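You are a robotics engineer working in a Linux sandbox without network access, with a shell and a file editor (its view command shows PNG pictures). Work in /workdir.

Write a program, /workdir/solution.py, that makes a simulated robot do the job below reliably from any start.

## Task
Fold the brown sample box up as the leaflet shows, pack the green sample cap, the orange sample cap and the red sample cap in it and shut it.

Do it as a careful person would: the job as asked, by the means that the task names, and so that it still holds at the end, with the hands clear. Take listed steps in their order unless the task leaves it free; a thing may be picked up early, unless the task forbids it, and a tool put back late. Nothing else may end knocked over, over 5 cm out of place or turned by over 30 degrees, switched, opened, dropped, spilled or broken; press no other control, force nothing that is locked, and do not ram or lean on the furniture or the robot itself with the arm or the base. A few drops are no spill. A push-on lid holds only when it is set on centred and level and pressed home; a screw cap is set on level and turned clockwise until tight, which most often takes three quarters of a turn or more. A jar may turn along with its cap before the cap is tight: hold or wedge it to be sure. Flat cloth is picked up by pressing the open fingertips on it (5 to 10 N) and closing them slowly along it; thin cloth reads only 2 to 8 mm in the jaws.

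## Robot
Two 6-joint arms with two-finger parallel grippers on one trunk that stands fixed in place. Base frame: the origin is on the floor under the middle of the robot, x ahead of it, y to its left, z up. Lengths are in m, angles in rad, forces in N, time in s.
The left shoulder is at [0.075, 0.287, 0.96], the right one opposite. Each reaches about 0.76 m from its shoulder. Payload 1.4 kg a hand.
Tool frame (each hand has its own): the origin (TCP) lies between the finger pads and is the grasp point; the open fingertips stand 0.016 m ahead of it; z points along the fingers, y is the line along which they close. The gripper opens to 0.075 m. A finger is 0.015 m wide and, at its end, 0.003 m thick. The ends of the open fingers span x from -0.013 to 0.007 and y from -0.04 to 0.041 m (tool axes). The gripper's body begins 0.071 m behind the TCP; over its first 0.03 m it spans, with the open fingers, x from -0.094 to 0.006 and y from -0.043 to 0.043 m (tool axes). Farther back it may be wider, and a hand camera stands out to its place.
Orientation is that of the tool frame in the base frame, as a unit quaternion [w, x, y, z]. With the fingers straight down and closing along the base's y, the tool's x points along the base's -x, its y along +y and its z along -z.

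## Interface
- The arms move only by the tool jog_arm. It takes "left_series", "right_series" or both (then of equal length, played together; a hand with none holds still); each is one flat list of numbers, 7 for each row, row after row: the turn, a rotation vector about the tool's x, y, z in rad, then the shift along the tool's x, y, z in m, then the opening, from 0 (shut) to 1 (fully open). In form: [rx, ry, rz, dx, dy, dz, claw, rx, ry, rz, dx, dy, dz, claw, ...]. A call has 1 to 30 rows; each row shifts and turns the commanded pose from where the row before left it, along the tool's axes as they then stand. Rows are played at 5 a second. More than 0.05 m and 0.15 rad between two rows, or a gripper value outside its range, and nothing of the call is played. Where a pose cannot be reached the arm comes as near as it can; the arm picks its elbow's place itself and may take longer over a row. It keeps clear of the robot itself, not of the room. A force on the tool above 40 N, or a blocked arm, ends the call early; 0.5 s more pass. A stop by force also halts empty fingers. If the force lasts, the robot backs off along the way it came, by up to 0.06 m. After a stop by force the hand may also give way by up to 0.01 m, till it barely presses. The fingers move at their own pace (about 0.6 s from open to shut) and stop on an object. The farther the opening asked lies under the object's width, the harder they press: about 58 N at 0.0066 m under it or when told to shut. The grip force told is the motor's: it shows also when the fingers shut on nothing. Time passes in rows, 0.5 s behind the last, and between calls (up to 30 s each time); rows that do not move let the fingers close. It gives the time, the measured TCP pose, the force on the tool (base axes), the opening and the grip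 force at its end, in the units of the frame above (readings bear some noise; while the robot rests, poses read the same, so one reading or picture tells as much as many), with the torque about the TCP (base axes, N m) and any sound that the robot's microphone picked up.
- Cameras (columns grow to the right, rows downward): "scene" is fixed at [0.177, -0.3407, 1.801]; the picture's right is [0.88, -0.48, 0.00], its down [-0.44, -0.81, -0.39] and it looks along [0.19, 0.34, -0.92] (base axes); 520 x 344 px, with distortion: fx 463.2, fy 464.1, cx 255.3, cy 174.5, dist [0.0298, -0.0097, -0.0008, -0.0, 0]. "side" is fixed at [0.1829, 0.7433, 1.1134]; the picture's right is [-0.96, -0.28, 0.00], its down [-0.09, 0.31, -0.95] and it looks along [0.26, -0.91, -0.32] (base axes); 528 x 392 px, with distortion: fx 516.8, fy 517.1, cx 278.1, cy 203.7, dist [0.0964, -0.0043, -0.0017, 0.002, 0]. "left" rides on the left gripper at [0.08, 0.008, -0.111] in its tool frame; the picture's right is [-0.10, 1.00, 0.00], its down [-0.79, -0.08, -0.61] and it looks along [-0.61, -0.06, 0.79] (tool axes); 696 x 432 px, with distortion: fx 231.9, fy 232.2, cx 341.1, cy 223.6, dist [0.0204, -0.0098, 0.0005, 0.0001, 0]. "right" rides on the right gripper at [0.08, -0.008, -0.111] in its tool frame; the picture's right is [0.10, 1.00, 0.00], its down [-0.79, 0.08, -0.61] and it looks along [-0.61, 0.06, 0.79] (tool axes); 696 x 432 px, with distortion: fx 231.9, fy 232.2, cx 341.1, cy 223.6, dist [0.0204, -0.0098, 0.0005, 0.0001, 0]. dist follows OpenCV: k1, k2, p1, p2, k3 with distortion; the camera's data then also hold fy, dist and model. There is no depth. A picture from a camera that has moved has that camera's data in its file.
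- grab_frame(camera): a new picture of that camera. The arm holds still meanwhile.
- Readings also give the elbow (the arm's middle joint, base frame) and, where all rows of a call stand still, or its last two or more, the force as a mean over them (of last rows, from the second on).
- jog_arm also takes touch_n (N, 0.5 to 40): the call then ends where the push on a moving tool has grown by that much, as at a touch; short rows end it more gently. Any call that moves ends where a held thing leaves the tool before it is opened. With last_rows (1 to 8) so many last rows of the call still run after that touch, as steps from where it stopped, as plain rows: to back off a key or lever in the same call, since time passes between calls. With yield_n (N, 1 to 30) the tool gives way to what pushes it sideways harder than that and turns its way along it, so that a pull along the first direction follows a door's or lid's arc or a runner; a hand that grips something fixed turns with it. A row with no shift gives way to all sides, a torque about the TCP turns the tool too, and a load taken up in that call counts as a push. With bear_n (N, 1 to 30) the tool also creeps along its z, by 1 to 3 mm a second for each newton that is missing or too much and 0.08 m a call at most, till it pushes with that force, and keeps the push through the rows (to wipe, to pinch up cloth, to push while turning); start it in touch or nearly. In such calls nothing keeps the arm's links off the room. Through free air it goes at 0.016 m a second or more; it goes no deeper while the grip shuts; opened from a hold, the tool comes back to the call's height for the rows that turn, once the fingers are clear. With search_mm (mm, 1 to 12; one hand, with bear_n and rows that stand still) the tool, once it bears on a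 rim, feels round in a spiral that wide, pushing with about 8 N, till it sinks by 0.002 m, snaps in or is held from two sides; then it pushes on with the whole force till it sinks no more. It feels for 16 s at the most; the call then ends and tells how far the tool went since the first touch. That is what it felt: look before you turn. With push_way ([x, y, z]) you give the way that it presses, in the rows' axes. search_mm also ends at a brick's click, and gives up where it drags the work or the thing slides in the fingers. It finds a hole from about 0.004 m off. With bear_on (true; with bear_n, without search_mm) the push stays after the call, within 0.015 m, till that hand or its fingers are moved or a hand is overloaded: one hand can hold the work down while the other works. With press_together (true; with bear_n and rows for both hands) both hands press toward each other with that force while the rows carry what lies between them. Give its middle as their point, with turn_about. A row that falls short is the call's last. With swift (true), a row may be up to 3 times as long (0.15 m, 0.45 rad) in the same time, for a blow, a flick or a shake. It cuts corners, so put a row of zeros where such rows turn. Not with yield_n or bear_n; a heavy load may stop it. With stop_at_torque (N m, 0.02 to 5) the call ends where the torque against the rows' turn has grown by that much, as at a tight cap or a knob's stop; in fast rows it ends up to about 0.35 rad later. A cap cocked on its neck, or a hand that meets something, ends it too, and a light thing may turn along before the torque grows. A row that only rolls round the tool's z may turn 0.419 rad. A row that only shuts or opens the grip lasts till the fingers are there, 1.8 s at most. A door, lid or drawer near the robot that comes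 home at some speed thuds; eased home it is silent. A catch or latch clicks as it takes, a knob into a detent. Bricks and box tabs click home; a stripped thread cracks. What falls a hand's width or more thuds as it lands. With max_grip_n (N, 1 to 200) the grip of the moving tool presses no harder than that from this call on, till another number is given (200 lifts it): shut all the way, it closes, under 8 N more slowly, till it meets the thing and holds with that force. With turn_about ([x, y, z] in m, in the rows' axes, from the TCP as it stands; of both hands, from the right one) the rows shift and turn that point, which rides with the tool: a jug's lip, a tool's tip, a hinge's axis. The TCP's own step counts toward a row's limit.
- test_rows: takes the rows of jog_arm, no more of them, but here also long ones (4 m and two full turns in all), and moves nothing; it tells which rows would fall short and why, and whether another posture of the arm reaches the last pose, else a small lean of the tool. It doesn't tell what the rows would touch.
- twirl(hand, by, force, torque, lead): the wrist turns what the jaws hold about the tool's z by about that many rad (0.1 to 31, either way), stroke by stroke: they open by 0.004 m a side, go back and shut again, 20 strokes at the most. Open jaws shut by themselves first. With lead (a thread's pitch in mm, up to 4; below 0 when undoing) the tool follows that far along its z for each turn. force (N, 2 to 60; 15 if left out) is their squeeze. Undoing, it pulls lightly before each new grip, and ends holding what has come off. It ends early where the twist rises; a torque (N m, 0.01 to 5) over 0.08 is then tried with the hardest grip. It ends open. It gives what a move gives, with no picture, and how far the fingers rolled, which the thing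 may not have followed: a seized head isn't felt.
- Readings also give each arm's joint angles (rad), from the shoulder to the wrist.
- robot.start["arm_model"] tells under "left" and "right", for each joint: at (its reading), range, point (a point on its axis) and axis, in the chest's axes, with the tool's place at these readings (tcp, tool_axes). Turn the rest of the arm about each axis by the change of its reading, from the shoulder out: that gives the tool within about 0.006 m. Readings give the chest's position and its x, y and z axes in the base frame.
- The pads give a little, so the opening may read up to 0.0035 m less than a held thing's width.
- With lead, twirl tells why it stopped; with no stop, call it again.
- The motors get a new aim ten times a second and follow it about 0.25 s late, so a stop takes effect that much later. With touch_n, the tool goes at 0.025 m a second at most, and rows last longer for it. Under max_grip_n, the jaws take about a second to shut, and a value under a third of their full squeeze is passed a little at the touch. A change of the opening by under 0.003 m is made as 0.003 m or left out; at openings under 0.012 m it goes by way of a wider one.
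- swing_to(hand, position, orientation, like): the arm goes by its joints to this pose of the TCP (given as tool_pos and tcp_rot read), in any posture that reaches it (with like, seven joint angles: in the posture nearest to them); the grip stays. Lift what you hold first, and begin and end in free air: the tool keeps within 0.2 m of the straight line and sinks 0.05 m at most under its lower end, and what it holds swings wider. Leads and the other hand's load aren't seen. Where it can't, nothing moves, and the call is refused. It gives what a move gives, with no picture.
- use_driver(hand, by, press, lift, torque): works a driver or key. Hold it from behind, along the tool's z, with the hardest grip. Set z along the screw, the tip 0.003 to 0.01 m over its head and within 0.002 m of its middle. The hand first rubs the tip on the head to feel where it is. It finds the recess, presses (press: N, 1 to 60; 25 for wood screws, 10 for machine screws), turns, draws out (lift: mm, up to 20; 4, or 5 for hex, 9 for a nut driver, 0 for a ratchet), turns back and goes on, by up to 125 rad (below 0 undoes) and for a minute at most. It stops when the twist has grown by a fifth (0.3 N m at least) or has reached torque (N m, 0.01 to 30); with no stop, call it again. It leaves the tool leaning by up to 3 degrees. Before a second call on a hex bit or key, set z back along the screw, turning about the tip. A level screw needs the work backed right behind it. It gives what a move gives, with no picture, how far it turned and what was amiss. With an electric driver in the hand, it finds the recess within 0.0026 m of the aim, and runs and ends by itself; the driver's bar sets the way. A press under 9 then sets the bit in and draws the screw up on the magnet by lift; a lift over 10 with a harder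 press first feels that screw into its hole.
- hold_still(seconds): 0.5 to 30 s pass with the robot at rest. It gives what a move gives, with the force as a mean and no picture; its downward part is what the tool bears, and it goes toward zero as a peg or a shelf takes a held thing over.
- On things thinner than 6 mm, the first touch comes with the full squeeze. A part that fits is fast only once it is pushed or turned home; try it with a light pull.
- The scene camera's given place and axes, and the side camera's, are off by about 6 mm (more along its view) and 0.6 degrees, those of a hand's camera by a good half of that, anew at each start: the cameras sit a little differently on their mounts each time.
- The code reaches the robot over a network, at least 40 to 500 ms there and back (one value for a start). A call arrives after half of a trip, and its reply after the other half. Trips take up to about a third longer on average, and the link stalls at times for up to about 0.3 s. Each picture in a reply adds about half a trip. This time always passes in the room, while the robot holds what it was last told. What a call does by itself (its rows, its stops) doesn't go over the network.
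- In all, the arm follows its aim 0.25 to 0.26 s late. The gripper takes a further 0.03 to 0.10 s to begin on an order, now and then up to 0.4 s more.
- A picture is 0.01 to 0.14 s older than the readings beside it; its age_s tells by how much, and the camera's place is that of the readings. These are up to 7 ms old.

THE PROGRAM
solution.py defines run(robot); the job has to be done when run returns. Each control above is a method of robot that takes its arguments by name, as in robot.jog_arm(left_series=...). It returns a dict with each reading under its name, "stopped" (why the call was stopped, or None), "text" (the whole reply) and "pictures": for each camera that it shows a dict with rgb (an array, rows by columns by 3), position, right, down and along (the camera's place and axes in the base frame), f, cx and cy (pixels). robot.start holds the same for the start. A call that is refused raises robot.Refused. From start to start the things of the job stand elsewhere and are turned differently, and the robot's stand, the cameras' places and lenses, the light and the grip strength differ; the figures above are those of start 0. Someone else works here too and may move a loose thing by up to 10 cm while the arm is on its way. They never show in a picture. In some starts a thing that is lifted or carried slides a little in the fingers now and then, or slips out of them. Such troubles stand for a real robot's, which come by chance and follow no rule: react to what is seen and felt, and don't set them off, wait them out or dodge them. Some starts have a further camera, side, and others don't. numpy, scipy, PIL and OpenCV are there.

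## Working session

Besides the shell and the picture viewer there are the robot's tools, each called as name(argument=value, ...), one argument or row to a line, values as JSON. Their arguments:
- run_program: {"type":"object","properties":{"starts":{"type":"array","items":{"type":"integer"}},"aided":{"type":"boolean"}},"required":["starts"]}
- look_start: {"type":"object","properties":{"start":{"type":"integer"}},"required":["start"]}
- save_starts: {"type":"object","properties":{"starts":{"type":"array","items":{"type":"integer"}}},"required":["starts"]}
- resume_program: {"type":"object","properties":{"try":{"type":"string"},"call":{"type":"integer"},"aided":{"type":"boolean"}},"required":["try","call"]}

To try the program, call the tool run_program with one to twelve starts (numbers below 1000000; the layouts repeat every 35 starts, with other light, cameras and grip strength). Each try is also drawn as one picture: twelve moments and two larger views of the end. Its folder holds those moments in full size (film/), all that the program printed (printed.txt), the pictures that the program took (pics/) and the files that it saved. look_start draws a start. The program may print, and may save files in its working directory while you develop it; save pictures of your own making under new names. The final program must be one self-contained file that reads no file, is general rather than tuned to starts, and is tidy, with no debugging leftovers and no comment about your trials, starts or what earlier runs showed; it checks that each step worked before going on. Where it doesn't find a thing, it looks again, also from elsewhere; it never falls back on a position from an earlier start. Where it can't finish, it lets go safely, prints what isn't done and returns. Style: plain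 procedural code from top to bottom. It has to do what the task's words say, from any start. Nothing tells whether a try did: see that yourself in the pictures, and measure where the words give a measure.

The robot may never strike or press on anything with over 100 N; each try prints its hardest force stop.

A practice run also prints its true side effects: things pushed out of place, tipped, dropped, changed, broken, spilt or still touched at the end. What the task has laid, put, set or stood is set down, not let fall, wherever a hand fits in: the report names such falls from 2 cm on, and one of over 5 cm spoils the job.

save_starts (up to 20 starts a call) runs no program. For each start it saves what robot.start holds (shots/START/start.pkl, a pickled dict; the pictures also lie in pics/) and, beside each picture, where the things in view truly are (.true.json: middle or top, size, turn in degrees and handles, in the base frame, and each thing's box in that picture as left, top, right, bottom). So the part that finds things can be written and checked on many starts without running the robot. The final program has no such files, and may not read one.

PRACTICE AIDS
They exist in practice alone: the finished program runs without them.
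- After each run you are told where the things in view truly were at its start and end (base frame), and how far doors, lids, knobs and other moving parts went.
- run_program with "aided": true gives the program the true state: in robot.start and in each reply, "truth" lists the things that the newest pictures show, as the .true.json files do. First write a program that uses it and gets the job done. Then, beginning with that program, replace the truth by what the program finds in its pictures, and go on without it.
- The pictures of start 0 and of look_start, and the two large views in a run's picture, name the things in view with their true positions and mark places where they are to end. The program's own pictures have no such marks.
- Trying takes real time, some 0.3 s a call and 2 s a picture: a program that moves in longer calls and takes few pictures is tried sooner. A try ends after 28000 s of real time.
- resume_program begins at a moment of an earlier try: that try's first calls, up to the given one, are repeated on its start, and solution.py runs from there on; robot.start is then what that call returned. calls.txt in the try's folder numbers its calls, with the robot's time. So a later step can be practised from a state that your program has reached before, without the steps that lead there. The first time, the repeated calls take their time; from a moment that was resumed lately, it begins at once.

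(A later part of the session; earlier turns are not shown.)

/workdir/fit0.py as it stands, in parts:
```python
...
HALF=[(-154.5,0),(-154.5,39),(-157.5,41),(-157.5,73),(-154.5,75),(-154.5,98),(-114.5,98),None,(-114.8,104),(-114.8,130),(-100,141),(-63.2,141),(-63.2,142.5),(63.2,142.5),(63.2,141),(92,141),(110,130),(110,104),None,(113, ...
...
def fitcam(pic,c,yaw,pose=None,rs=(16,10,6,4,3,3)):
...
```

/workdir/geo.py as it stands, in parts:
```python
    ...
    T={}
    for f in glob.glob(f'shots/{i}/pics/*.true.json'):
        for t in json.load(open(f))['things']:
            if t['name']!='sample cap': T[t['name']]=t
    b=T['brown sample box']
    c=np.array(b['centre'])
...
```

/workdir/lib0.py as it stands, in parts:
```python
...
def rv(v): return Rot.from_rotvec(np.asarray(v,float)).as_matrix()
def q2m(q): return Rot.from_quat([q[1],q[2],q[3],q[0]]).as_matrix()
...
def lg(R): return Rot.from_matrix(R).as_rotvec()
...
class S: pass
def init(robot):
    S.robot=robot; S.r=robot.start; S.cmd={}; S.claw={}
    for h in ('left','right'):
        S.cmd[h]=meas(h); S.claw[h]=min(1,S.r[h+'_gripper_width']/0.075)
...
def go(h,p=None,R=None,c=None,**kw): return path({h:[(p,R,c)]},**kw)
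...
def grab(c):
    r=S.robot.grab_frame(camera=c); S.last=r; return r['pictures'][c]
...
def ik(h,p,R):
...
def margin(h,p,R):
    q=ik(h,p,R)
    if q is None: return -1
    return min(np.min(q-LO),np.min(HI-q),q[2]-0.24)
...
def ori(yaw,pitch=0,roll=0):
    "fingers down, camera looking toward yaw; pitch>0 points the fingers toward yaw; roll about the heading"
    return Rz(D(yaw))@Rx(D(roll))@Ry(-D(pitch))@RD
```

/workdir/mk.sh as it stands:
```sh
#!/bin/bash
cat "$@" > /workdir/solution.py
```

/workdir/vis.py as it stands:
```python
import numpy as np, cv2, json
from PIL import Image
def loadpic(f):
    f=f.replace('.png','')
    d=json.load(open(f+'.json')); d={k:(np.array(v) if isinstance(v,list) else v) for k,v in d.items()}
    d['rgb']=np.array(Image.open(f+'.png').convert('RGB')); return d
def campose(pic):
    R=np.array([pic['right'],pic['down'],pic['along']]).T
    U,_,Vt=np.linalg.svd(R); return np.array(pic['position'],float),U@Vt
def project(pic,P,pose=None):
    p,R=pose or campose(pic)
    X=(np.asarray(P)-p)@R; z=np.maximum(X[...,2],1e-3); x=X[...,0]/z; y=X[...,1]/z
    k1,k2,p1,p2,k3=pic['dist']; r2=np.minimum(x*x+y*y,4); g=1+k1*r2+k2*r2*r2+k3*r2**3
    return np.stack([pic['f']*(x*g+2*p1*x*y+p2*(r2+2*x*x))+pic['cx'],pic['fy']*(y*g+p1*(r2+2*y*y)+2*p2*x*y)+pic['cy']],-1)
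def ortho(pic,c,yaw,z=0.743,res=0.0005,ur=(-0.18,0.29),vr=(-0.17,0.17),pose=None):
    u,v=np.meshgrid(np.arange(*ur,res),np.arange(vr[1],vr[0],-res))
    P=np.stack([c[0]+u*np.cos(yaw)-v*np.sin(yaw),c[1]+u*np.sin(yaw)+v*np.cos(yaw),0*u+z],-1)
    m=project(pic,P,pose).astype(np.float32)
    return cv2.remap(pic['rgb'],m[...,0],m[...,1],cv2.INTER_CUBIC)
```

View /workdir/v/m.png

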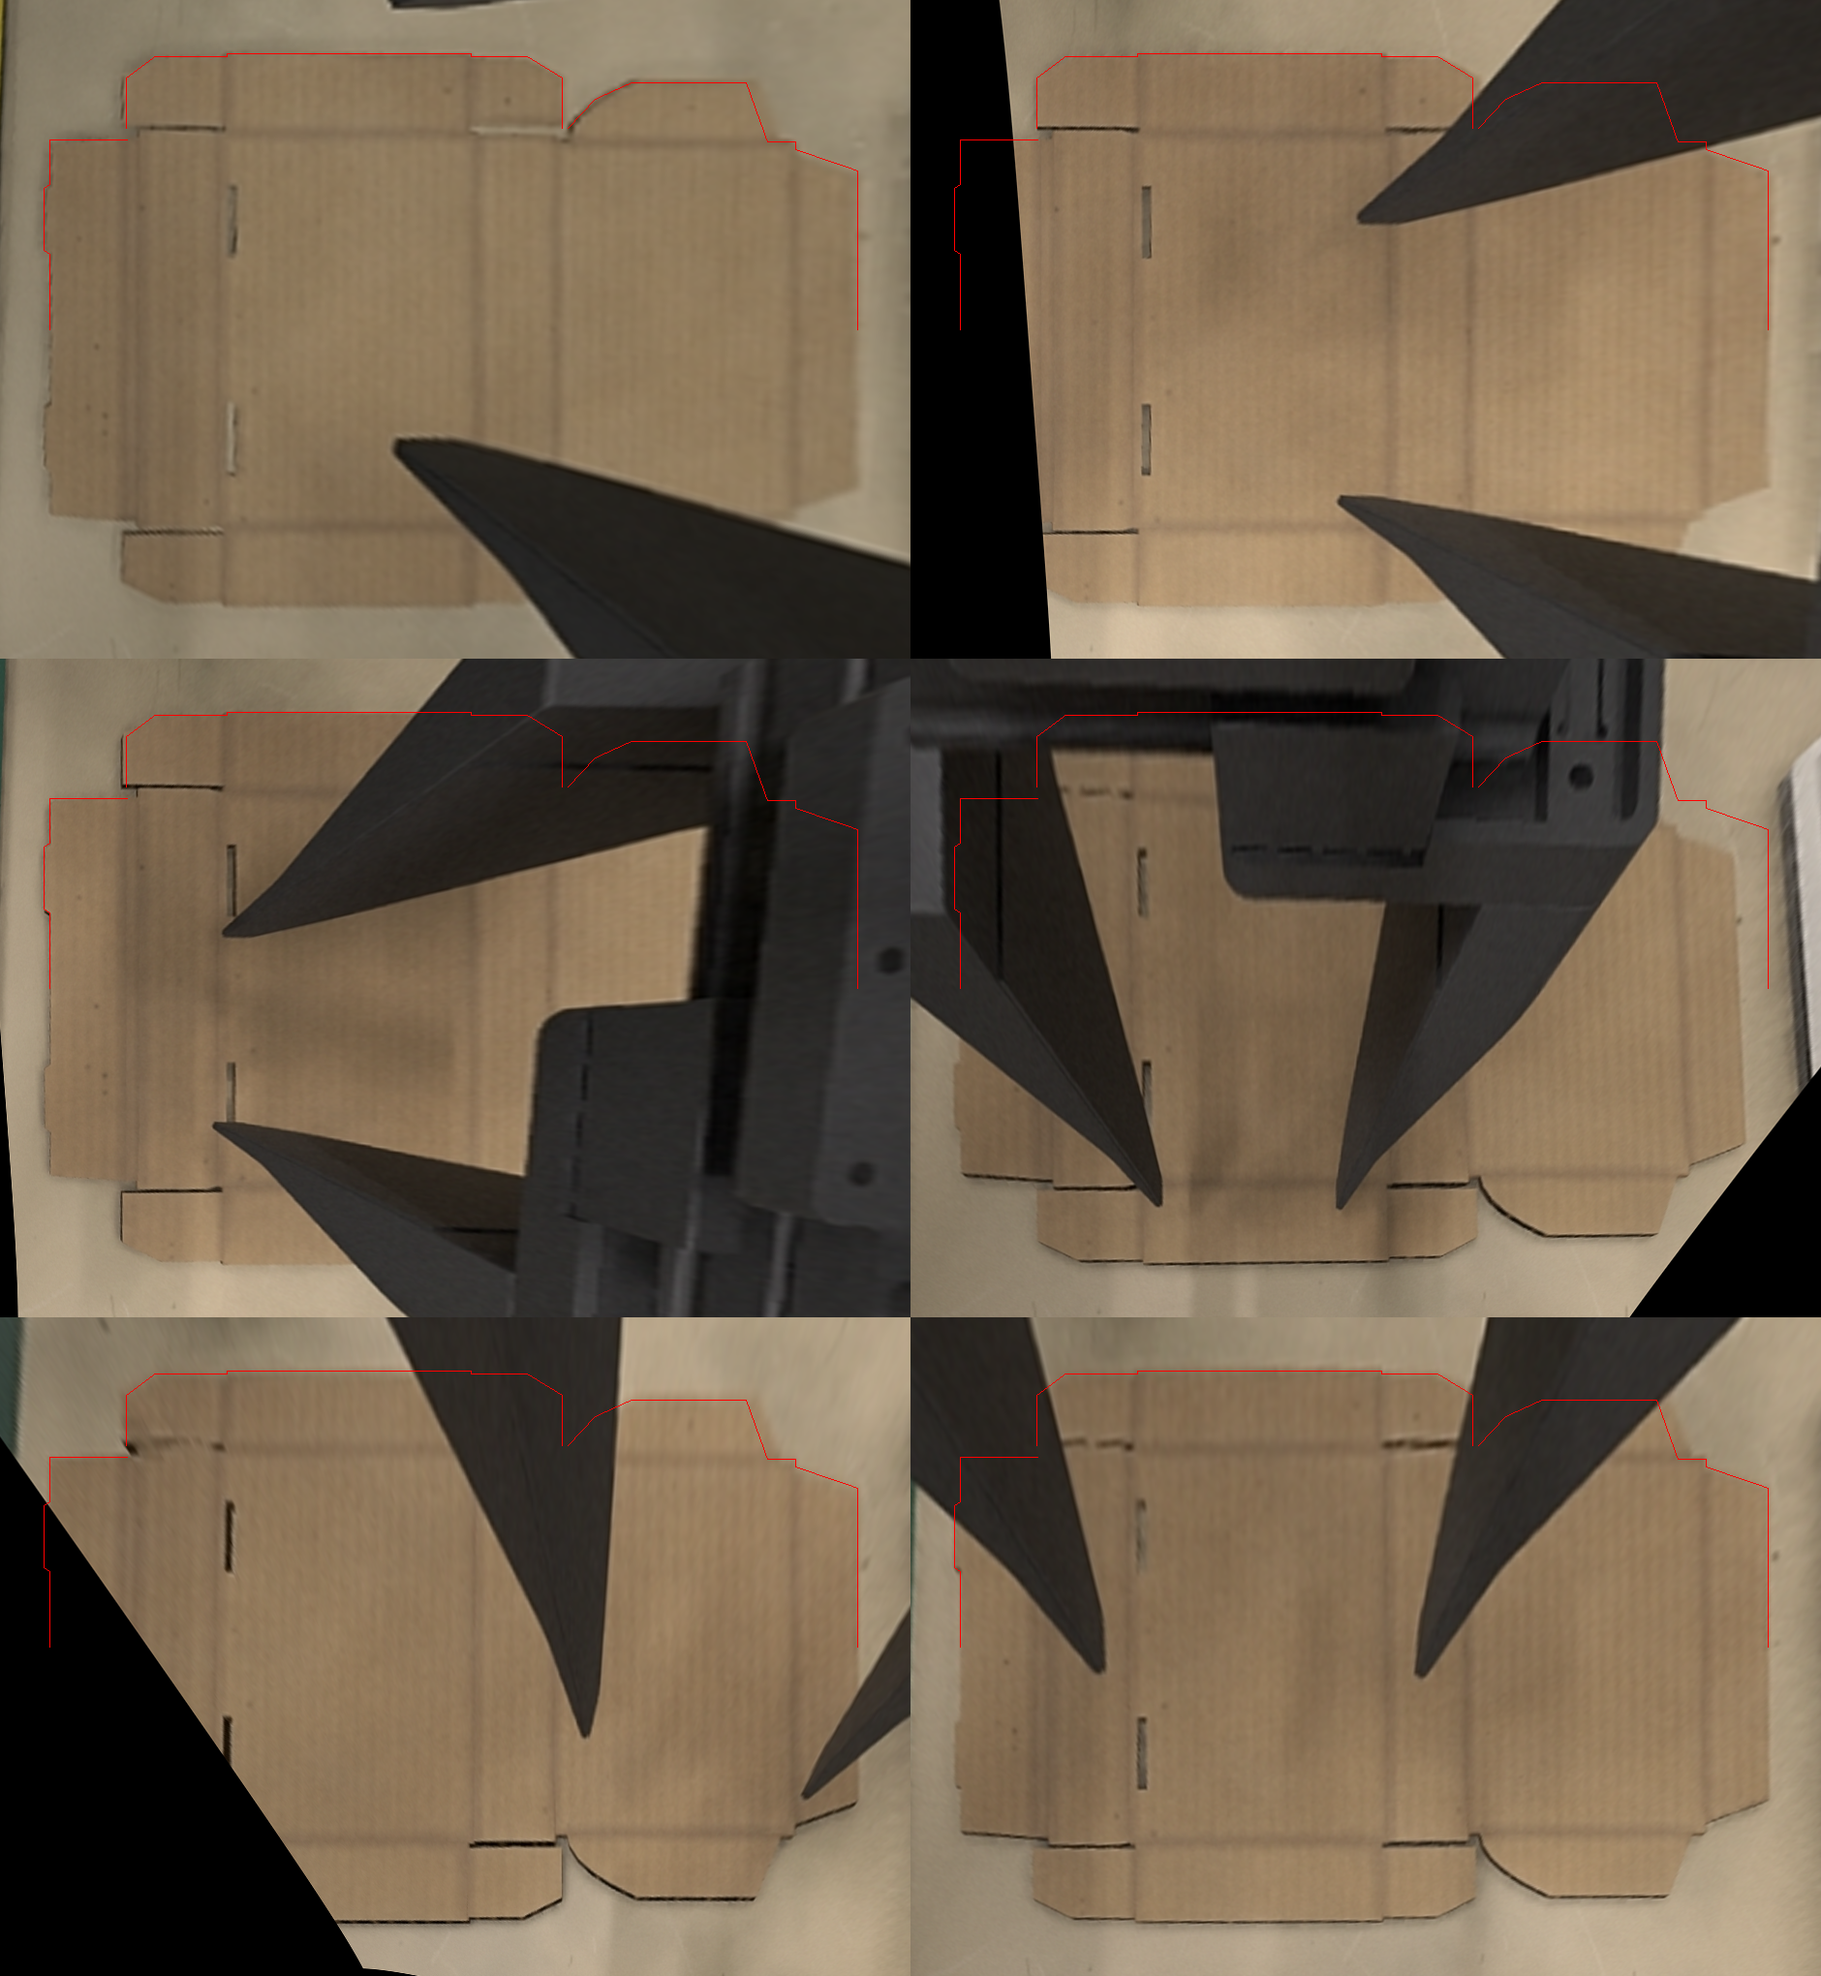

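```bash
cd /workdir; cat > t.py <<'E'
from fit0 import *
import glob
def truebox(i):
    T={}
    for f in glob.glob(f'shots/{i}/pics/*.true.json'):
        for t in json.load(open(f))['things']: T[t['name']]=t
    b=T['brown sample box']; return b['centre'][:2],np.radians(b['yaw']+90)
O=[]
for i in range(35):
    c,yaw=truebox(i)
    for cam in ('scene','left','right'):
        pic=loadpic(f'shots/{i}/pics/000_{cam}.png')
        try: pose,e,n=fitcam(pic,c,yaw)
        except Exception: continue
        if n<230 or e>0.7: continue
        o=ortho(pic,c,yaw,pose=pose,res=0.00025,ur=(-0.17,0.27),vr=(-0.15,0.15)).astype(np.float32)
        m=np.median(o[400:800,500:900].reshape(-1,3),0); o=o/m*[170,135,100]
        o[o.mean(2)<75]=np.nan
        if cam!='scene': O.append(o[:600].astype(np.float16)); O.append(o[:599:-1].astype(np.float16))
print(len(O))
A=np.stack([np.nanmedian(np.stack([o[...,k] for o in O]).astype(np.float32),0) for k in range(3)],-1)
A=np.clip((np.nan_to_num(A)-[170,135,100])*3+140,0,255).astype(np.uint8).copy()
for a,b in zip(HALF[:-1],HALF[1:]):
    if a and b: cv2.line(A,(int((a[0]+170)*4),int((150-a[1])*4)),(int((b[0]+170)*4),int((150-b[1])*4)),(255,0,0),1)
for u in range(-170,270,10): cv2.line(A,((u+170)*4,590),((u+170)*4,599),(0,0,0)); 
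for u in range(-150,270,50): cv2.putText(A,str(u),((u+170)*4-10,585),0,0.4,(0,0,0))
Image.fromarray(A).save('v/m.png')
E
python3 t.py 2>&1 | tail -1
python3 - <<'E'
from PIL import Image
import numpy as np
W=Image.new('RGB',(1800,720))
for k,i in enumerate((0,1,2)):
  for j,c in enumerate(('left','right')):
    im=Image.open(f'/workdir/shots/{i}/pics/000_{c}.png').crop((240,165,440,285)).point(lambda v:255*(v/255)**0.55).resize((600,360),Image.LANCZOS)
    W.paste(im,(k*600,j*360))
W.save('/workdir/v/a.png')
E
```

```text
76
```

View /workdir/v/m.png

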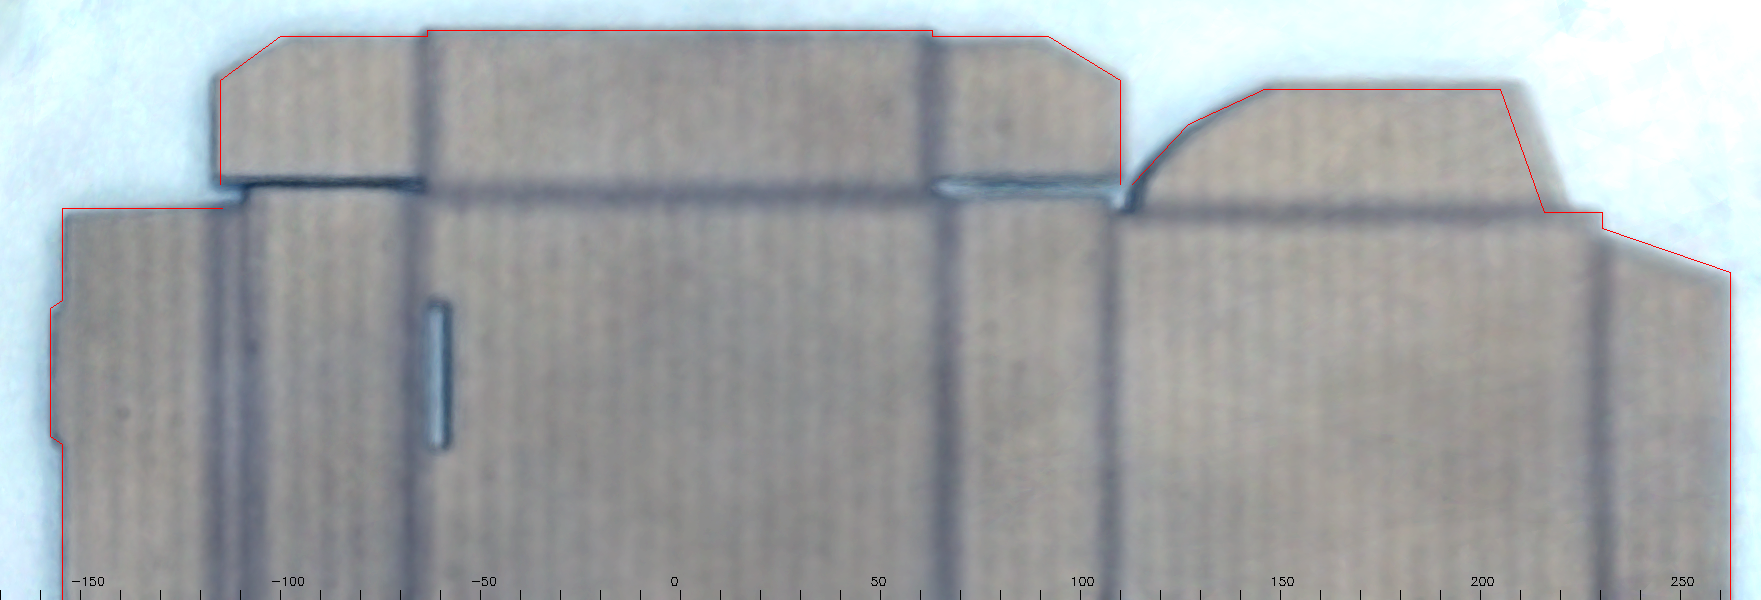

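View /workdir/v/a.png

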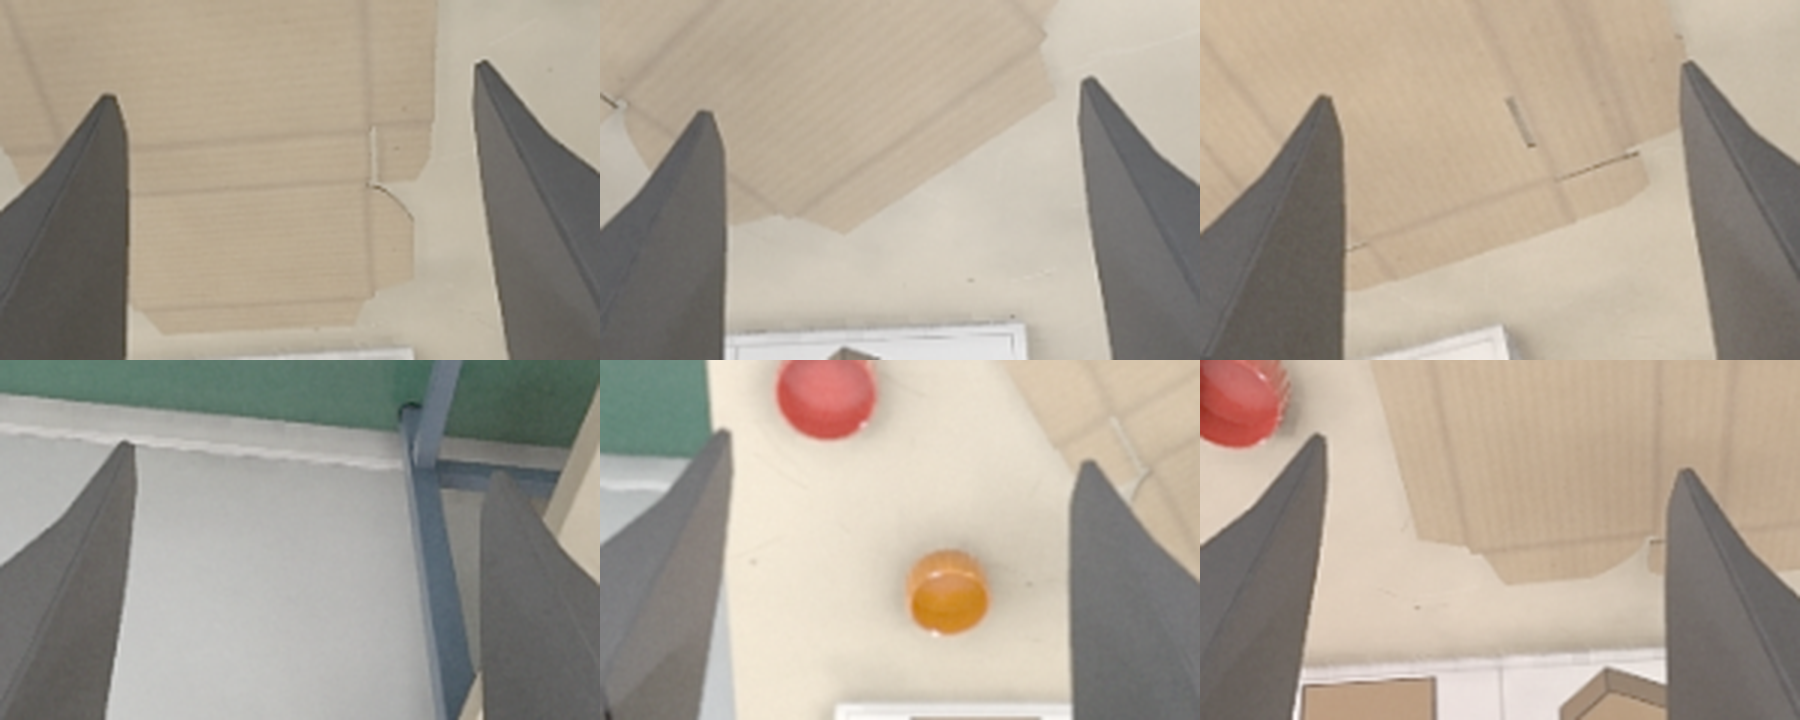

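```bash
cd /workdir; python3 - <<'E'
import re
s=open('fit0.py').read()
s=re.sub(r'HALF=\[.*\]\n','HALF=[(-154.5,0),(-154.5,38.5),(-157.5,40.5),(-157.5,72.5),(-154.5,74.5),(-154.5,97),(-114.5,97),None,(-116,104.5),(-116,131),(-100,141),(-63.2,141),(-63.2,142.5),(63.2,142.5),(63.2,141),(92,141),(110,130.5),(110,104.5),None,(117,107.5),(127,118.5),(137,124.5),(149,129.5),(210.5,129.5),(222,97),(230.5,97),(230.5,91),(262.7,80),(262.7,0)]\n',s,1)
open('fit0.py','w').write(s)
E
cat > t.py <<'E'
exec(open('lib0.py').read())
from fit0 import *
log=pickle.load(open('runs/004_start0/log.pkl','rb'))
prev=None
for h,r,pic,cmd in log:
    if h!='right': continue
    q=np.delete(r[h+'_joint angles'],2); qc=ik(h,*cmd)
    if prev is not None: print(np.round(np.degrees(q-qc),2),np.sign(qc-prev).astype(int), r[h+'_mean force'])
    prev=qc
# fingertip apex pixels
def tips(pic):
    I=pic['rgb'].astype(np.float32); L=I.max(2); out=[]
    for x0 in (281,404):
        sub=L[170:240,x0-25:x0+25]; big=cv2.resize(sub,None,fx=4,fy=4,interpolation=cv2.INTER_CUBIC)
        dark=np.percentile(sub[55:],25); br=np.median(sub[:12])
        if br<dark*2: return None
        m=(big<(dark+br)/2).astype(np.uint8); n,lab=cv2.connectedComponents(m)
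        k=np.bincount(lab[-8][lab[-8]>0]).argmax(); ys,xs=np.nonzero(lab==k); t=ys.min()
        if t<4: return None
        sel=ys<t+6; out.append([(xs[sel].mean()+.5)/4-.5+x0-25,(t+.5)/4-.5+170])
    return np.array(out)
for h in ('left','right'):
    T=[];Cs=[]
    for i in range(35):
        s=pickle.load(open(f'shots/{i}/start.pkl','rb')); pic=s['pictures'][h]; t=tips(pic)
        p,R=np.array(s[h+'_tool_pos']),q2m(s[h+'_tcp_rot']); c,Rc=campose(pic)
        Cs.append(np.r_[R.T@(c-p),lg(R.T@Rc),pic['f'],pic['cx'],pic['cy']])
        if t is not None:
            xy=cv2.undistortPoints(t.reshape(-1,1,2),np.array([[pic['f'],0,pic['cx']],[0,pic['fy'],pic['cy']],[0,0,1]]),pic['dist']).reshape(-1,2)
            d=np.c_[xy,[1,1]]@(R.T@Rc).T; o=R.T@(c-p); X=o+d*((0.016-o[2])/d[:,2:]); T.append(X[:,:2].ravel()*1e3)
    print(h,len(T),np.mean(T,0),np.std(T,0),np.median(T,0), np.std(np.array(T)[:,3]-np.array(T)[:,1])); print(np.mean(Cs,0),np.std(Cs,0))
E
python3 t.py
```

```text
[-0.53 -1.14  1.34 -0.98 -0.5  -0.93] [ 1  1 -1  1  1  1] [-4.04, -3.77, -0.58]
[-0.3   1.65 -0.79  0.25 -0.62 -0.71] [ 1 -1  1 -1  0  1] [3.76, 2.37, -1.25]
[ 0.3   1.61 -0.89  0.62 -0.27  0.92] [-1 -1  1 -1  0 -1] [3.11, 2.95, -1.1]
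[ 0.09 -1.52  1.12 -0.5   0.8  -0.61] [-1  1 -1  1 -1  1] [-6.53, -2.27, -0.06]
[-0.69  1.53 -1.34 -0.15 -0.85  0.4 ] [ 1 -1  1  1  1 -1] [3.64, 1.79, 0.16]
[ 0.21  0.11 -0.88  1.57  0.83 -0.94] [-1 -1  1 -1 -1  1] [1.93, 1.42, -0.21]
[-0.46 -0.87  0.79 -0.61 -0.68 -0.54] [ 1  1 -1  1  1  1] [-3.19, -2.41, 0.58]
left 32 [  5.5807 -40.2327   6.1156  39.7905] [2.3366 2.3987 2.7663 4.6322] [  5.8844 -40.0601   6.2689  39.2905] 4.609068586868307
[  0.0804   0.0078  -0.1111  -0.4963  -0.5477   1.6016 231.9    341.1    223.6   ] [0.0006 0.0005 0.0002 0.0015 0.0014 0.0012 0.     0.     0.    ]
right 29 [  6.98   -39.7954   6.6858  39.1952] [2.4372 3.1292 2.3139 2.1608] [  7.3161 -39.0931   6.5813  39.2264] 2.151436758613422
[  0.0804  -0.0079  -0.1104  -0.5335  -0.4838   1.4154 231.9    341.1    223.6   ] [0.0006 0.0005 0.0002 0.0013 0.0013 0.0012 0.     0.     0.    ]<stdin>:3: DeprecationWarning: 'count' is passed as positional argument
```

```bash
cd /workdir; cat > exp/e3.py <<'E'
def run(robot):
    init(robot)
    T={t['name']:t for t in robot.start['truth']}
    c=np.array(T['brown sample box']['centre'])
    rng=np.random.default_rng(1); log=[]
    out=open('out.txt','w')
    print(robot.test_rows(left_series=[0,0,0,0,0,0.01,1])['text'],file=out)
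    print(robot.test_rows(left_series=[0,0,0,-0.9,0,0.01,1])['text'],file=out)
    for h,s in (('left',1),('right',-1)): go(h,[0.30,0.33*s,0.95],ori(0,10))
    for h,s in (('left',1),('right',-1)):
        k=0
        while k<22:
            p=np.r_[c[:2]+[rng.uniform(-0.1,0.1),s*rng.uniform(-0.02,0.16)],rng.uniform(0.80,0.92)]
            if p[0]<0.28: continue
            R=ori(-s*rng.uniform(-20,100),rng.uniform(-10,30),rng.uniform(-25,25))
            p0,Ra=S.cmd[h]
            if min(margin(h,p0+(p-p0)*f,Ra@rv(lg(Ra.T@R)*f)) for f in (0.25,.5,.75,1))<0.15: continue
            go(h,p,R); r=dict(S.r); pic=grab(h); log.append((h,r,pic,S.cmd[h])); k+=1
            for j in range(2):
                go(h,p+rng.uniform(-1,1,3)*0.015,R@rv(rng.uniform(-1,1,3)*0.05)); log.append((h,dict(S.r),None,S.cmd[h]))
        go(h,[0.30,0.33*s,0.95],ori(0,10))
    pickle.dump((robot.start,log),open('log.pkl','wb'))
E
./mk.sh lib0.py exp/e3.py
```

```text
(no output)
```

run_program(
  starts=[0,17,5],
  aided=true,
)

```text
start 0: the program ran to its end; ended at 246 s after 182 calls; force stops 0; side effects: none; picture: runs/005_start0/film.png
truly, at the start (base frame, m): brown sample box middle [0.378, 0.014, 0.741], turned -88.0 degrees; sample cap middle [0.31, 0.229, 0.753], turned -104.0 degrees; brown sample box inside top [0.38, 0.014, 0.743], turned -88.0 degrees; sample cap middle [0.351, -0.22, 0.753], turned 77.0 degrees; sample cap middle [0.515, -0.219, 0.753], turned 14.0 degrees; brown sample box left front ear middle [0.285, 0.133, 0.741], turned to 0.0 degrees (shut 90.0, open 0.0); brown sample box wall top middle [0.267, 0.01, 0.741], turned to -0.0 degrees (shut 90.0, open 0.0); brown sample box inner wall middle [0.244, 0.009, 0.741], turned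 to 0.0 degrees (shut 90.0, open 0.0); brown sample box front wall middle [0.291, 0.011, 0.741], turned to -0.0 degrees (shut 90.0, open 0.0); brown sample box left side middle [0.374, 0.136, 0.741], turned to 0.0 degrees (shut 90.0, open 0.0); brown sample box right front ear middle [0.294, -0.111, 0.741], turned to 0.0 degrees (shut 90.0, open 0.0); brown sample box left back ear middle [0.46, 0.139, 0.741], turned to 0.0 degrees (shut 90.0, open 0.0); brown sample box back wall middle [0.465, 0.017, 0.741], turned to -0.0 degrees (shut 90.0, open 0.0); brown sample box right side middle [0.383, -0.108, 0.741], turned to 0.0 degrees (shut 90.0, open 0.0); brown sample box right back ear middle [0.469, -0.104, 0.741], turned to 0.0 degrees (shut 90.0, open 0.0); brown sample box left lid wing middle [0.546, 0.133, 0.741], turned to 0.0 degrees (shut 90.0, open 0.0)
truly, at the end (base frame, m): brown sample box middle [0.378, 0.014, 0.741], turned -88.0 degrees; sample cap middle [0.31, 0.229, 0.753], turned -104.0 degrees; brown sample box inside top [0.38, 0.014, 0.743], turned -88.0 degrees; sample cap middle [0.351, -0.22, 0.753], turned 77.0 degrees; sample cap middle [0.515, -0.219, 0.753], turned 14.0 degrees; brown sample box left front ear middle [0.285, 0.133, 0.741], turned to 0.0 degrees (shut 90.0, open 0.0); brown sample box left side middle [0.374, 0.136, 0.741], turned to 0.0 degrees (shut 90.0, open 0.0); brown sample box right front ear middle [0.294, -0.111, 0.741], turned to 0.0 degrees (shut 90.0, open 0.0); brown sample box right side middle [0.383, -0.108, 0.741], turned to 0.0 degrees (shut 90.0, open 0.0); brown sample box left back ear middle [0.46, 0.139, 0.741], turned to 0.0 degrees (shut 90.0, open 0.0); brown sample box right back ear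 middle [0.469, -0.104, 0.741], turned to 0.0 degrees (shut 90.0, open 0.0); leaflet middle [0.504, 0.6, 0.873], turned -90.0 degrees; brown sample box left lid wing middle [0.546, 0.133, 0.741], turned to 0.0 degrees (shut 90.0, open 0.0); brown sample box front wall middle [0.291, 0.011, 0.741], turned to -0.0 degrees (shut 90.0, open 0.0); brown sample box wall top middle [0.267, 0.01, 0.741], turned to -0.0 degrees (shut 90.0, open 0.0); brown sample box inner wall middle [0.244, 0.009, 0.741], turned to 0.0 degrees (shut 90.0, open 0.0)
truly, parts that move: brown sample box left front ear turns from 90 (shut) to 0 (open) degrees: 0 at the start, 0 to 0 on the way, 0 at the end; brown sample box wall top turns from 90 (shut) to 0 (open) degrees: -0 at the start, -0 to -0 on the way, -0 at the end; brown sample box inner wall turns from 90 (shut) to 0 (open) degrees: 0 at the start, 0 to 0 on the way, 0 at the end; brown sample box front wall turns from 90 (shut) to 0 (open) degrees: -0 at the start, -0 to -0 on the way, -0 at the end; brown sample box left side turns from 90 (shut) to 0 (open) degrees: 0 at the start, 0 to 0 on the way, 0 at the end; brown sample box right front ear turns from 90 (shut) to 0 (open) degrees: 0 at the start, 0 to 0 on the way, 0 at the end; brown sample box left back ear turns from 90 (shut) to 0 (open) degrees: 0 at the start, 0 to 0 on the way, 0 at the end; brown sample box back wall turns from 90 (shut) to 0 (open) degrees: -0 at the start, -0 to -0 on the way, -0 at the end

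start 17: the program ran to its end; ended at 217 s after 182 calls; force stops 0; side effects: none; picture: runs/005_start17/film.png
truly, at the start (base frame, m): brown sample box middle [0.359, -0.011, 0.741], turned -99.0 degrees; sample cap middle [0.399, 0.197, 0.753], turned 18.0 degrees; brown sample box inside top [0.361, -0.011, 0.743], turned -99.0 degrees; sample cap middle [0.328, -0.286, 0.753], turned 49.0 degrees; sample cap middle [0.52, -0.23, 0.753], turned -116.0 degrees; brown sample box left front ear middle [0.291, 0.124, 0.741], turned to 0.0 degrees (shut 90.0, open 0.0); brown sample box wall top middle [0.25, 0.007, 0.741], turned to -0.0 degrees (shut 90.0, open 0.0); brown sample box inner wall middle [0.227, 0.01, 0.741], turned to 0.0 degrees (shut 90.0, open 0.0); brown sample box front wall middle [0.273, 0.003, 0.741], turned to -0.0 degrees (shut 90.0, open 0.0); brown sample box left side middle [0.379, 0.11, 0.741], turned to 0.0 degrees (shut 90.0, open 0.0); brown sample box left back ear middle [0.464, 0.096, 0.741], turned to 0.0 degrees (shut 90.0, open 0.0); brown sample box right front ear middle [0.252, -0.117, 0.741], turned to 0.0 degrees (shut 90.0, open 0.0); brown sample box back wall middle [0.446, -0.025, 0.741], turned to -0.0 degrees (shut 90.0, open 0.0); brown sample box right side middle [0.34, -0.131, 0.741], turned to 0.0 degrees (shut 90.0, open 0.0); brown sample box right back ear middle [0.426, -0.145, 0.741], turned to 0.0 degrees (shut 90.0, open 0.0); brown sample box left lid wing middle [0.547, 0.073, 0.741], turned to 0.0 degrees (shut 90.0, open 0.0)
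truly, at the end (base frame, m): brown sample box middle [0.359, -0.011, 0.741], turned -99.0 degrees; sample cap middle [0.399, 0.197, 0.753], turned 18.0 degrees; brown sample box inside top [0.361, -0.011, 0.743], turned -99.0 degrees; sample cap middle [0.328, -0.286, 0.753], turned 49.0 degrees; sample cap middle [0.52, -0.23, 0.753], turned -116.0 degrees; brown sample box right side middle [0.34, -0.131, 0.741], turned to 0.0 degrees (shut 90.0, open 0.0); brown sample box left front ear middle [0.291, 0.124, 0.741], turned to 0.0 degrees (shut 90.0, open 0.0); brown sample box right front ear middle [0.252, -0.117, 0.741], turned to 0.0 degrees (shut 90.0, open 0.0); brown sample box right back ear middle [0.426, -0.145, 0.741], turned to 0.0 degrees (shut 90.0, open 0.0); brown sample box left side middle [0.379, 0.11, 0.741], turned to 0.0 degrees (shut 90.0, open 0.0); brown sample box right lid wing middle [0.511, -0.149, 0.741], turned to 0.0 degrees (shut 90.0, open 0.0); brown sample box left back ear middle [0.464, 0.096, 0.741], turned to 0.0 degrees (shut 90.0, open 0.0); leaflet middle [0.504, 0.6, 0.873], turned -90.0 degrees; brown sample box wall top middle [0.25, 0.007, 0.741], turned to -0.0 degrees (shut 90.0, open 0.0); brown sample box inner wall middle [0.227, 0.01, 0.741], turned to 0.0 degrees (shut 90.0, open 0.0); brown sample box front wall middle [0.273, 0.003, 0.741], turned to -0.0 degrees (shut 90.0, open 0.0)
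truly, parts that move: brown sample box left front ear turns from 90 (shut) to 0 (open) degrees: 0 at the start, 0 to 0 on the way, 0 at the end; brown sample box wall top turns from 90 (shut) to 0 (open) degrees: -0 at the start, -0 to -0 on the way, -0 at the end; brown sample box inner wall turns from 90 (shut) to 0 (open) degrees: 0 at the start, 0 to 0 on the way, 0 at the end; brown sample box front wall turns from 90 (shut) to 0 (open) degrees: -0 at the start, -0 to -0 on the way, -0 at the end; brown sample box left side turns from 90 (shut) to 0 (open) degrees: 0 at the start, 0 to 0 on the way, 0 at the end; brown sample box left back ear turns from 90 (shut) to 0 (open) degrees: 0 at the start, 0 to 0 on the way, 0 at the end; brown sample box right front ear turns from 90 (shut) to 0 (open) degrees: 0 at the start, 0 to 0 on the way, 0 at the end; brown sample box back wall turns from 90 (shut) to 0 (open) degrees: -0 at the start, -0 to -0 on the way, -0 at the end

start 5: the program ran to its end; ended at 189 s after 182 calls; force stops 0; side effects: none; picture: runs/005_start5/film.png
truly, at the start (base frame, m): brown sample box middle [0.405, 0.022, 0.741], turned -98.0 degrees; sample cap middle [0.404, 0.298, 0.753], turned 106.0 degrees; brown sample box inside top [0.407, 0.022, 0.743], turned -98.0 degrees; sample cap middle [0.377, -0.256, 0.753], turned -26.0 degrees; sample cap middle [0.36, -0.146, 0.753], turned 54.0 degrees; brown sample box front wall middle [0.319, 0.035, 0.741], turned to 0.0 degrees (shut 90.0, open 0.0); brown sample box wall top middle [0.295, 0.038, 0.741], turned to 0.0 degrees (shut 90.0, open 0.0); brown sample box left front ear middle [0.335, 0.156, 0.741], turned to -0.0 degrees (shut 90.0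, open 0.0); brown sample box inner wall middle [0.272, 0.042, 0.741], turned to 0.0 degrees (shut 90.0, open 0.0); brown sample box left side middle [0.423, 0.143, 0.741], turned to -0.0 degrees (shut 90.0, open 0.0); brown sample box right front ear middle [0.299, -0.085, 0.741], turned to 0.0 degrees (shut 90.0, open 0.0); brown sample box back wall middle [0.491, 0.01, 0.742], turned to 0.0 degrees (shut 90.0, open 0.0); brown sample box left back ear middle [0.508, 0.13, 0.742], turned to 0.0 degrees (shut 90.0, open 0.0); brown sample box right side middle [0.387, -0.099, 0.741], turned to 0.0 degrees (shut 90.0, open 0.0); brown sample box right back ear middle [0.473, -0.111, 0.742], turned to 0.0 degrees (shut 90.0, open 0.0); brown sample box lid middle [0.573, -0.002, 0.742], turned to -0.0 degrees (shut 90.0, open 0.0)
truly, at the end (base frame, m): brown sample box middle [0.405, 0.022, 0.741], turned -98.0 degrees; sample cap middle [0.404, 0.298, 0.753], turned 106.0 degrees; brown sample box inside top [0.407, 0.022, 0.743], turned -98.0 degrees; sample cap middle [0.377, -0.256, 0.753], turned -26.0 degrees; sample cap middle [0.36, -0.146, 0.753], turned 54.0 degrees; brown sample box left front ear middle [0.335, 0.156, 0.741], turned to -0.0 degrees (shut 90.0, open 0.0); brown sample box left side middle [0.423, 0.143, 0.741], turned to -0.0 degrees (shut 90.0, open 0.0); brown sample box right front ear middle [0.299, -0.085, 0.741], turned to 0.0 degrees (shut 90.0, open 0.0); brown sample box right side middle [0.387, -0.099, 0.741], turned to 0.0 degrees (shut 90.0, open 0.0); brown sample box right back ear middle [0.473, -0.111, 0.742], turned to 0.0 degrees (shut 90.0, open 0.0); brown sample box left back ear middle [0.508, 0.13, 0.742],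 turned to 0.0 degrees (shut 90.0, open 0.0); brown sample box inner wall middle [0.272, 0.042, 0.741], turned to 0.0 degrees (shut 90.0, open 0.0); brown sample box wall top middle [0.295, 0.038, 0.741], turned to 0.0 degrees (shut 90.0, open 0.0); brown sample box front wall middle [0.319, 0.035, 0.741], turned to 0.0 degrees (shut 90.0, open 0.0); brown sample box right lid wing middle [0.559, -0.114, 0.742], turned to 0.0 degrees (shut 90.0, open 0.0); leaflet middle [0.503, 0.65, 0.873], turned -90.0 degrees
truly, parts that move: brown sample box front wall turns from 90 (shut) to 0 (open) degrees: 0 at the start, 0 to 0 on the way, 0 at the end; brown sample box wall top turns from 90 (shut) to 0 (open) degrees: 0 at the start, 0 to 0 on the way, 0 at the end; brown sample box left front ear turns from 90 (shut) to 0 (open) degrees: -0 at the start, -0 to -0 on the way, -0 at the end; brown sample box inner wall turns from 90 (shut) to 0 (open) degrees: 0 at the start, 0 to 0 on the way, 0 at the end; brown sample box left side turns from 90 (shut) to 0 (open) degrees: -0 at the start, -0 to -0 on the way, -0 at the end; brown sample box right front ear turns from 90 (shut) to 0 (open) degrees: 0 at the start, 0 to 0 on the way, 0 at the end; brown sample box back wall turns from 90 (shut) to 0 (open) degrees: 0 at the start, 0 to 0 on the way, 0 at the end; brown sample box left back ear turns from 90 (shut) to 0 (open) degrees: 0 at the start, 0 to 0 on the way, 0 at the end
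```

```bash
cd /workdir; cat runs/005_start0/out.txt; cat > t.py <<'E'
exec(open('lib0.py').read())
for st in (0,17,5):
  start,log=pickle.load(open(f'runs/005_start{st}/log.pkl','rb'))
  for hh in ('left','right'):
    L=[l for l in log if l[0]==hh]
    Q=np.degrees([np.delete(r[h+'_joint angles'],2) for h,r,pic,cmd in L]); C=np.degrees([ik(h,*cmd) for h,r,pic,cmd in L])
    E=(C-Q)[1:]; dq=np.diff(Q,axis=0); dc=np.diff(C,axis=0)
    s=f'{st} {hh:5s}'
    for j in range(6):
        ok=(np.abs(dq[:,j])>0.3)
        sg=np.sign(dq[ok,j]); e=E[ok,j]; keep=np.sign(e)==sg
        a=np.median(e[keep&(sg>0)]);b=np.median(e[keep&(sg<0)]); r=e-np.where(sg>0,a,b)
        s+=f' | {a:.2f} {b:.2f} sd{1.48*np.median(np.abs(r)):.2f} {keep.mean():.2f}'
    print(s)
    if st==0 and hh=='left':
        for i in range(24): print(np.round(E[i],2),np.round(dq[i],1),np.round(Q[i+1]))
E
python3 t.py
```

```text
every row is in reach
left hand would fall short: row 1 (row 1: joint 4 at its end (1 is at the shoulder); short by 0.794 m and 0.0 rad; no clear posture reaches the last pose from here)
0 left  | 0.33 -0.35 sd0.11 1.00 | 1.21 -1.38 sd0.28 0.97 | 0.86 -1.43 sd0.38 0.95 | 1.97 -1.37 sd1.02 0.87 | 1.07 -0.85 sd0.48 0.96 | 1.41 -0.83 sd0.74 0.86
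[ 0.39  1.26 -1.07 -1.1   1.   -0.08] [ 0.6  0.2 -1.1 -0.6  1.1 -1.7] [ 28.  30. 103.  48.  88. -65.]
[-0.09 -0.76 -0.06 -0.84 -1.   -0.76] [-2.   0.   3.7 -2.  -2.2 -1. ] [ 26.  30. 107.  46.  85. -67.]
[ 0.39  1.37 -1.52  2.93  1.4   3.43] [ 25.6   6.2 -28.2  23.7  27.8 101.1] [ 52.  36.  79.  70. 113.  35.]
[-0.25  1.31 -1.38 -0.26  1.29 -1.66] [-0.3  0.1 -0.1  1.7  2.4  0.9] [ 51.  36.  79.  72. 116.  36.]
[ 0.4   1.47 -1.51  1.56 -1.41  0.54] [ 0.8  1.8 -4.3  1.8 -1.3 -0.1] [ 52.  38.  74.  73. 114.  35.]
[-0.31 -1.25  0.43 -1.75 -0.6   2.55] [ -3.6 -11.7  28.6 -12.6  -1.5  21.8] [ 48.  27. 103.  61. 113.  57.]
[ 0.06 -0.27 -1.62  1.56 -0.52 -0.22] [ 0.1 -0.2 -1.6 -0.3 -0.2  1.8] [ 49.  26. 101.  60. 113.  59.]
[ 0.22 -1.15  0.16 -1.45  0.2  -0.65] [ 0.1 -5.   7.5 -2.8  0.  -0.5] [ 49.  21. 109.  58. 113.  58.]
[-0.49  1.11 -1.43  1.67 -1.94 -2.82] [ -2.8  -5.2  -4.8 -18.7 -36.8 -90.5] [ 46.  16. 104.  39.  76. -32.]
[ 0.34  1.25 -1.52  2.25 -0.12  0.87] [ 1.4  2.8 -5.3  3.6 -1.1 -0.9] [ 47.  19.  99.  43.  75. -33.]
[-0.34 -1.85  0.96 -0.98 -1.61 -1.27] [-2.6 -2.1  4.   0.4 -2.9 -1.6] [ 45.  17. 103.  43.  72. -34.]
[-0.28  1.13 -1.6  -0.48  0.72  1.41] [-29.2   4.7   0.7  -9.6   6.2  43.8] [ 16.  22. 103.  33.  78.   9.]
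[ 0.33  1.26 -1.63  1.92  1.18  1.03] [ 1.5  1.4 -4.6  0.1  2.4  3.5] [17. 23. 99. 33. 80. 13.]
[ 0.17  0.62  0.59 -1.14  0.68 -0.07] [ 0.3  0.1  1.6 -0.7  1.6  0.7] [ 17.  23. 100.  33.  82.  14.]
[ 0.39 -1.19  0.6   0.98 -0.15 -1.93] [ 18.9  -9.9  21.3  -0.5  -2.8 -40.2] [ 36.  13. 122.  32.  79. -27.]
[-0.71 -0.8  -1.1   1.05  0.33 -0.33] [-0.4 -0.1 -1.1  2.5  0.1 -1.3] [ 36.  13. 121.  35.  79. -28.]
[ 0.23  0.96  0.51 -2.09  0.62 -0.83] [ 1.   0.   0.7 -3.5  0.7 -0.5] [ 37.  13. 121.  31.  80. -28.]
[ 0.42  1.39 -1.64  2.68  1.12  2.84] [  0.3  24.9 -37.9   8.1   8.8  33.1] [37. 38. 83. 39. 89.  5.]
[-0.31 -0.3  -0.36  1.29  0.71  0.5 ] [-0.3  0.1 -0.2  1.7  0.9  2.1] [37. 38. 83. 41. 90.  7.]
[ 0.51  0.18  0.66 -1.11  0.89  1.11] [ 2.5  0.   1.4 -1.2  1.2  1.4] [39. 38. 85. 40. 91.  8.]
[-0.05 -1.56  1.41 -1.47  0.5  -3.39] [-11.3 -11.7  10.4  -4.1   3.7 -51.5] [ 28.  27.  95.  36.  95. -43.]
[-0.35 -0.48  1.19 -1.3  -0.66  0.54] [-0.7  0.   1.7 -4.  -0.4 -2.8] [ 27.  27.  97.  32.  94. -46.]
[-0.14 -0.96 -0.64  1.65 -0.31  0.13] [-0.9  0.   0.3  1.4 -0.4 -0.1] [ 27.  27.  97.  33.  94. -46.]
[ 0.24  1.76 -2.19  3.58  1.48  0.8 ] [ 10.7  25.8 -34.3  24.2   6.6   1.3] [ 37.  52.  63.  57. 100. -45.]
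0 right | 0.45 -0.32 sd0.16 0.98 | 1.16 -1.49 sd0.27 0.96 | 0.92 -1.25 sd0.33 0.96 | 1.40 -1.30 sd0.69 0.93 | 1.08 -1.11 sd0.40 0.91 | 1.31 -1.01 sd0.72 0.91
17 left  | 0.45 -0.40 sd0.13 0.98 | 1.29 -1.57 sd0.27 0.97 | 0.86 -1.17 sd0.38 0.97 | 1.54 -1.31 sd0.79 0.91 | 0.95 -1.02 sd0.46 0.98 | 1.27 -1.07 sd0.92 0.85
17 right | 0.41 -0.23 sd0.13 0.96 | 1.37 -1.39 sd0.35 1.00 | 0.79 -1.30 sd0.25 1.00 | 1.34 -1.40 sd0.88 0.88 | 1.26 -1.10 sd0.49 0.96 | 1.33 -1.18 sd0.64 0.88
5 left  | 0.37 -0.47 sd0.19 1.00 | 1.26 -1.49 sd0.34 0.95 | 0.91 -1.09 sd0.48 1.00 | 1.91 -1.31 sd1.04 0.89 | 1.14 -1.23 sd0.49 0.95 | 1.59 -1.33 sd1.15 0.82
5 right | 0.35 -0.29 sd0.17 0.91 | 1.18 -1.60 sd0.38 0.96 | 1.06 -1.04 sd0.45 0.89 | 1.30 -1.53 sd0.51 0.95 | 1.16 -1.21 sd0.37 0.98 | 1.26 -1.31 sd0.83 0.84
```

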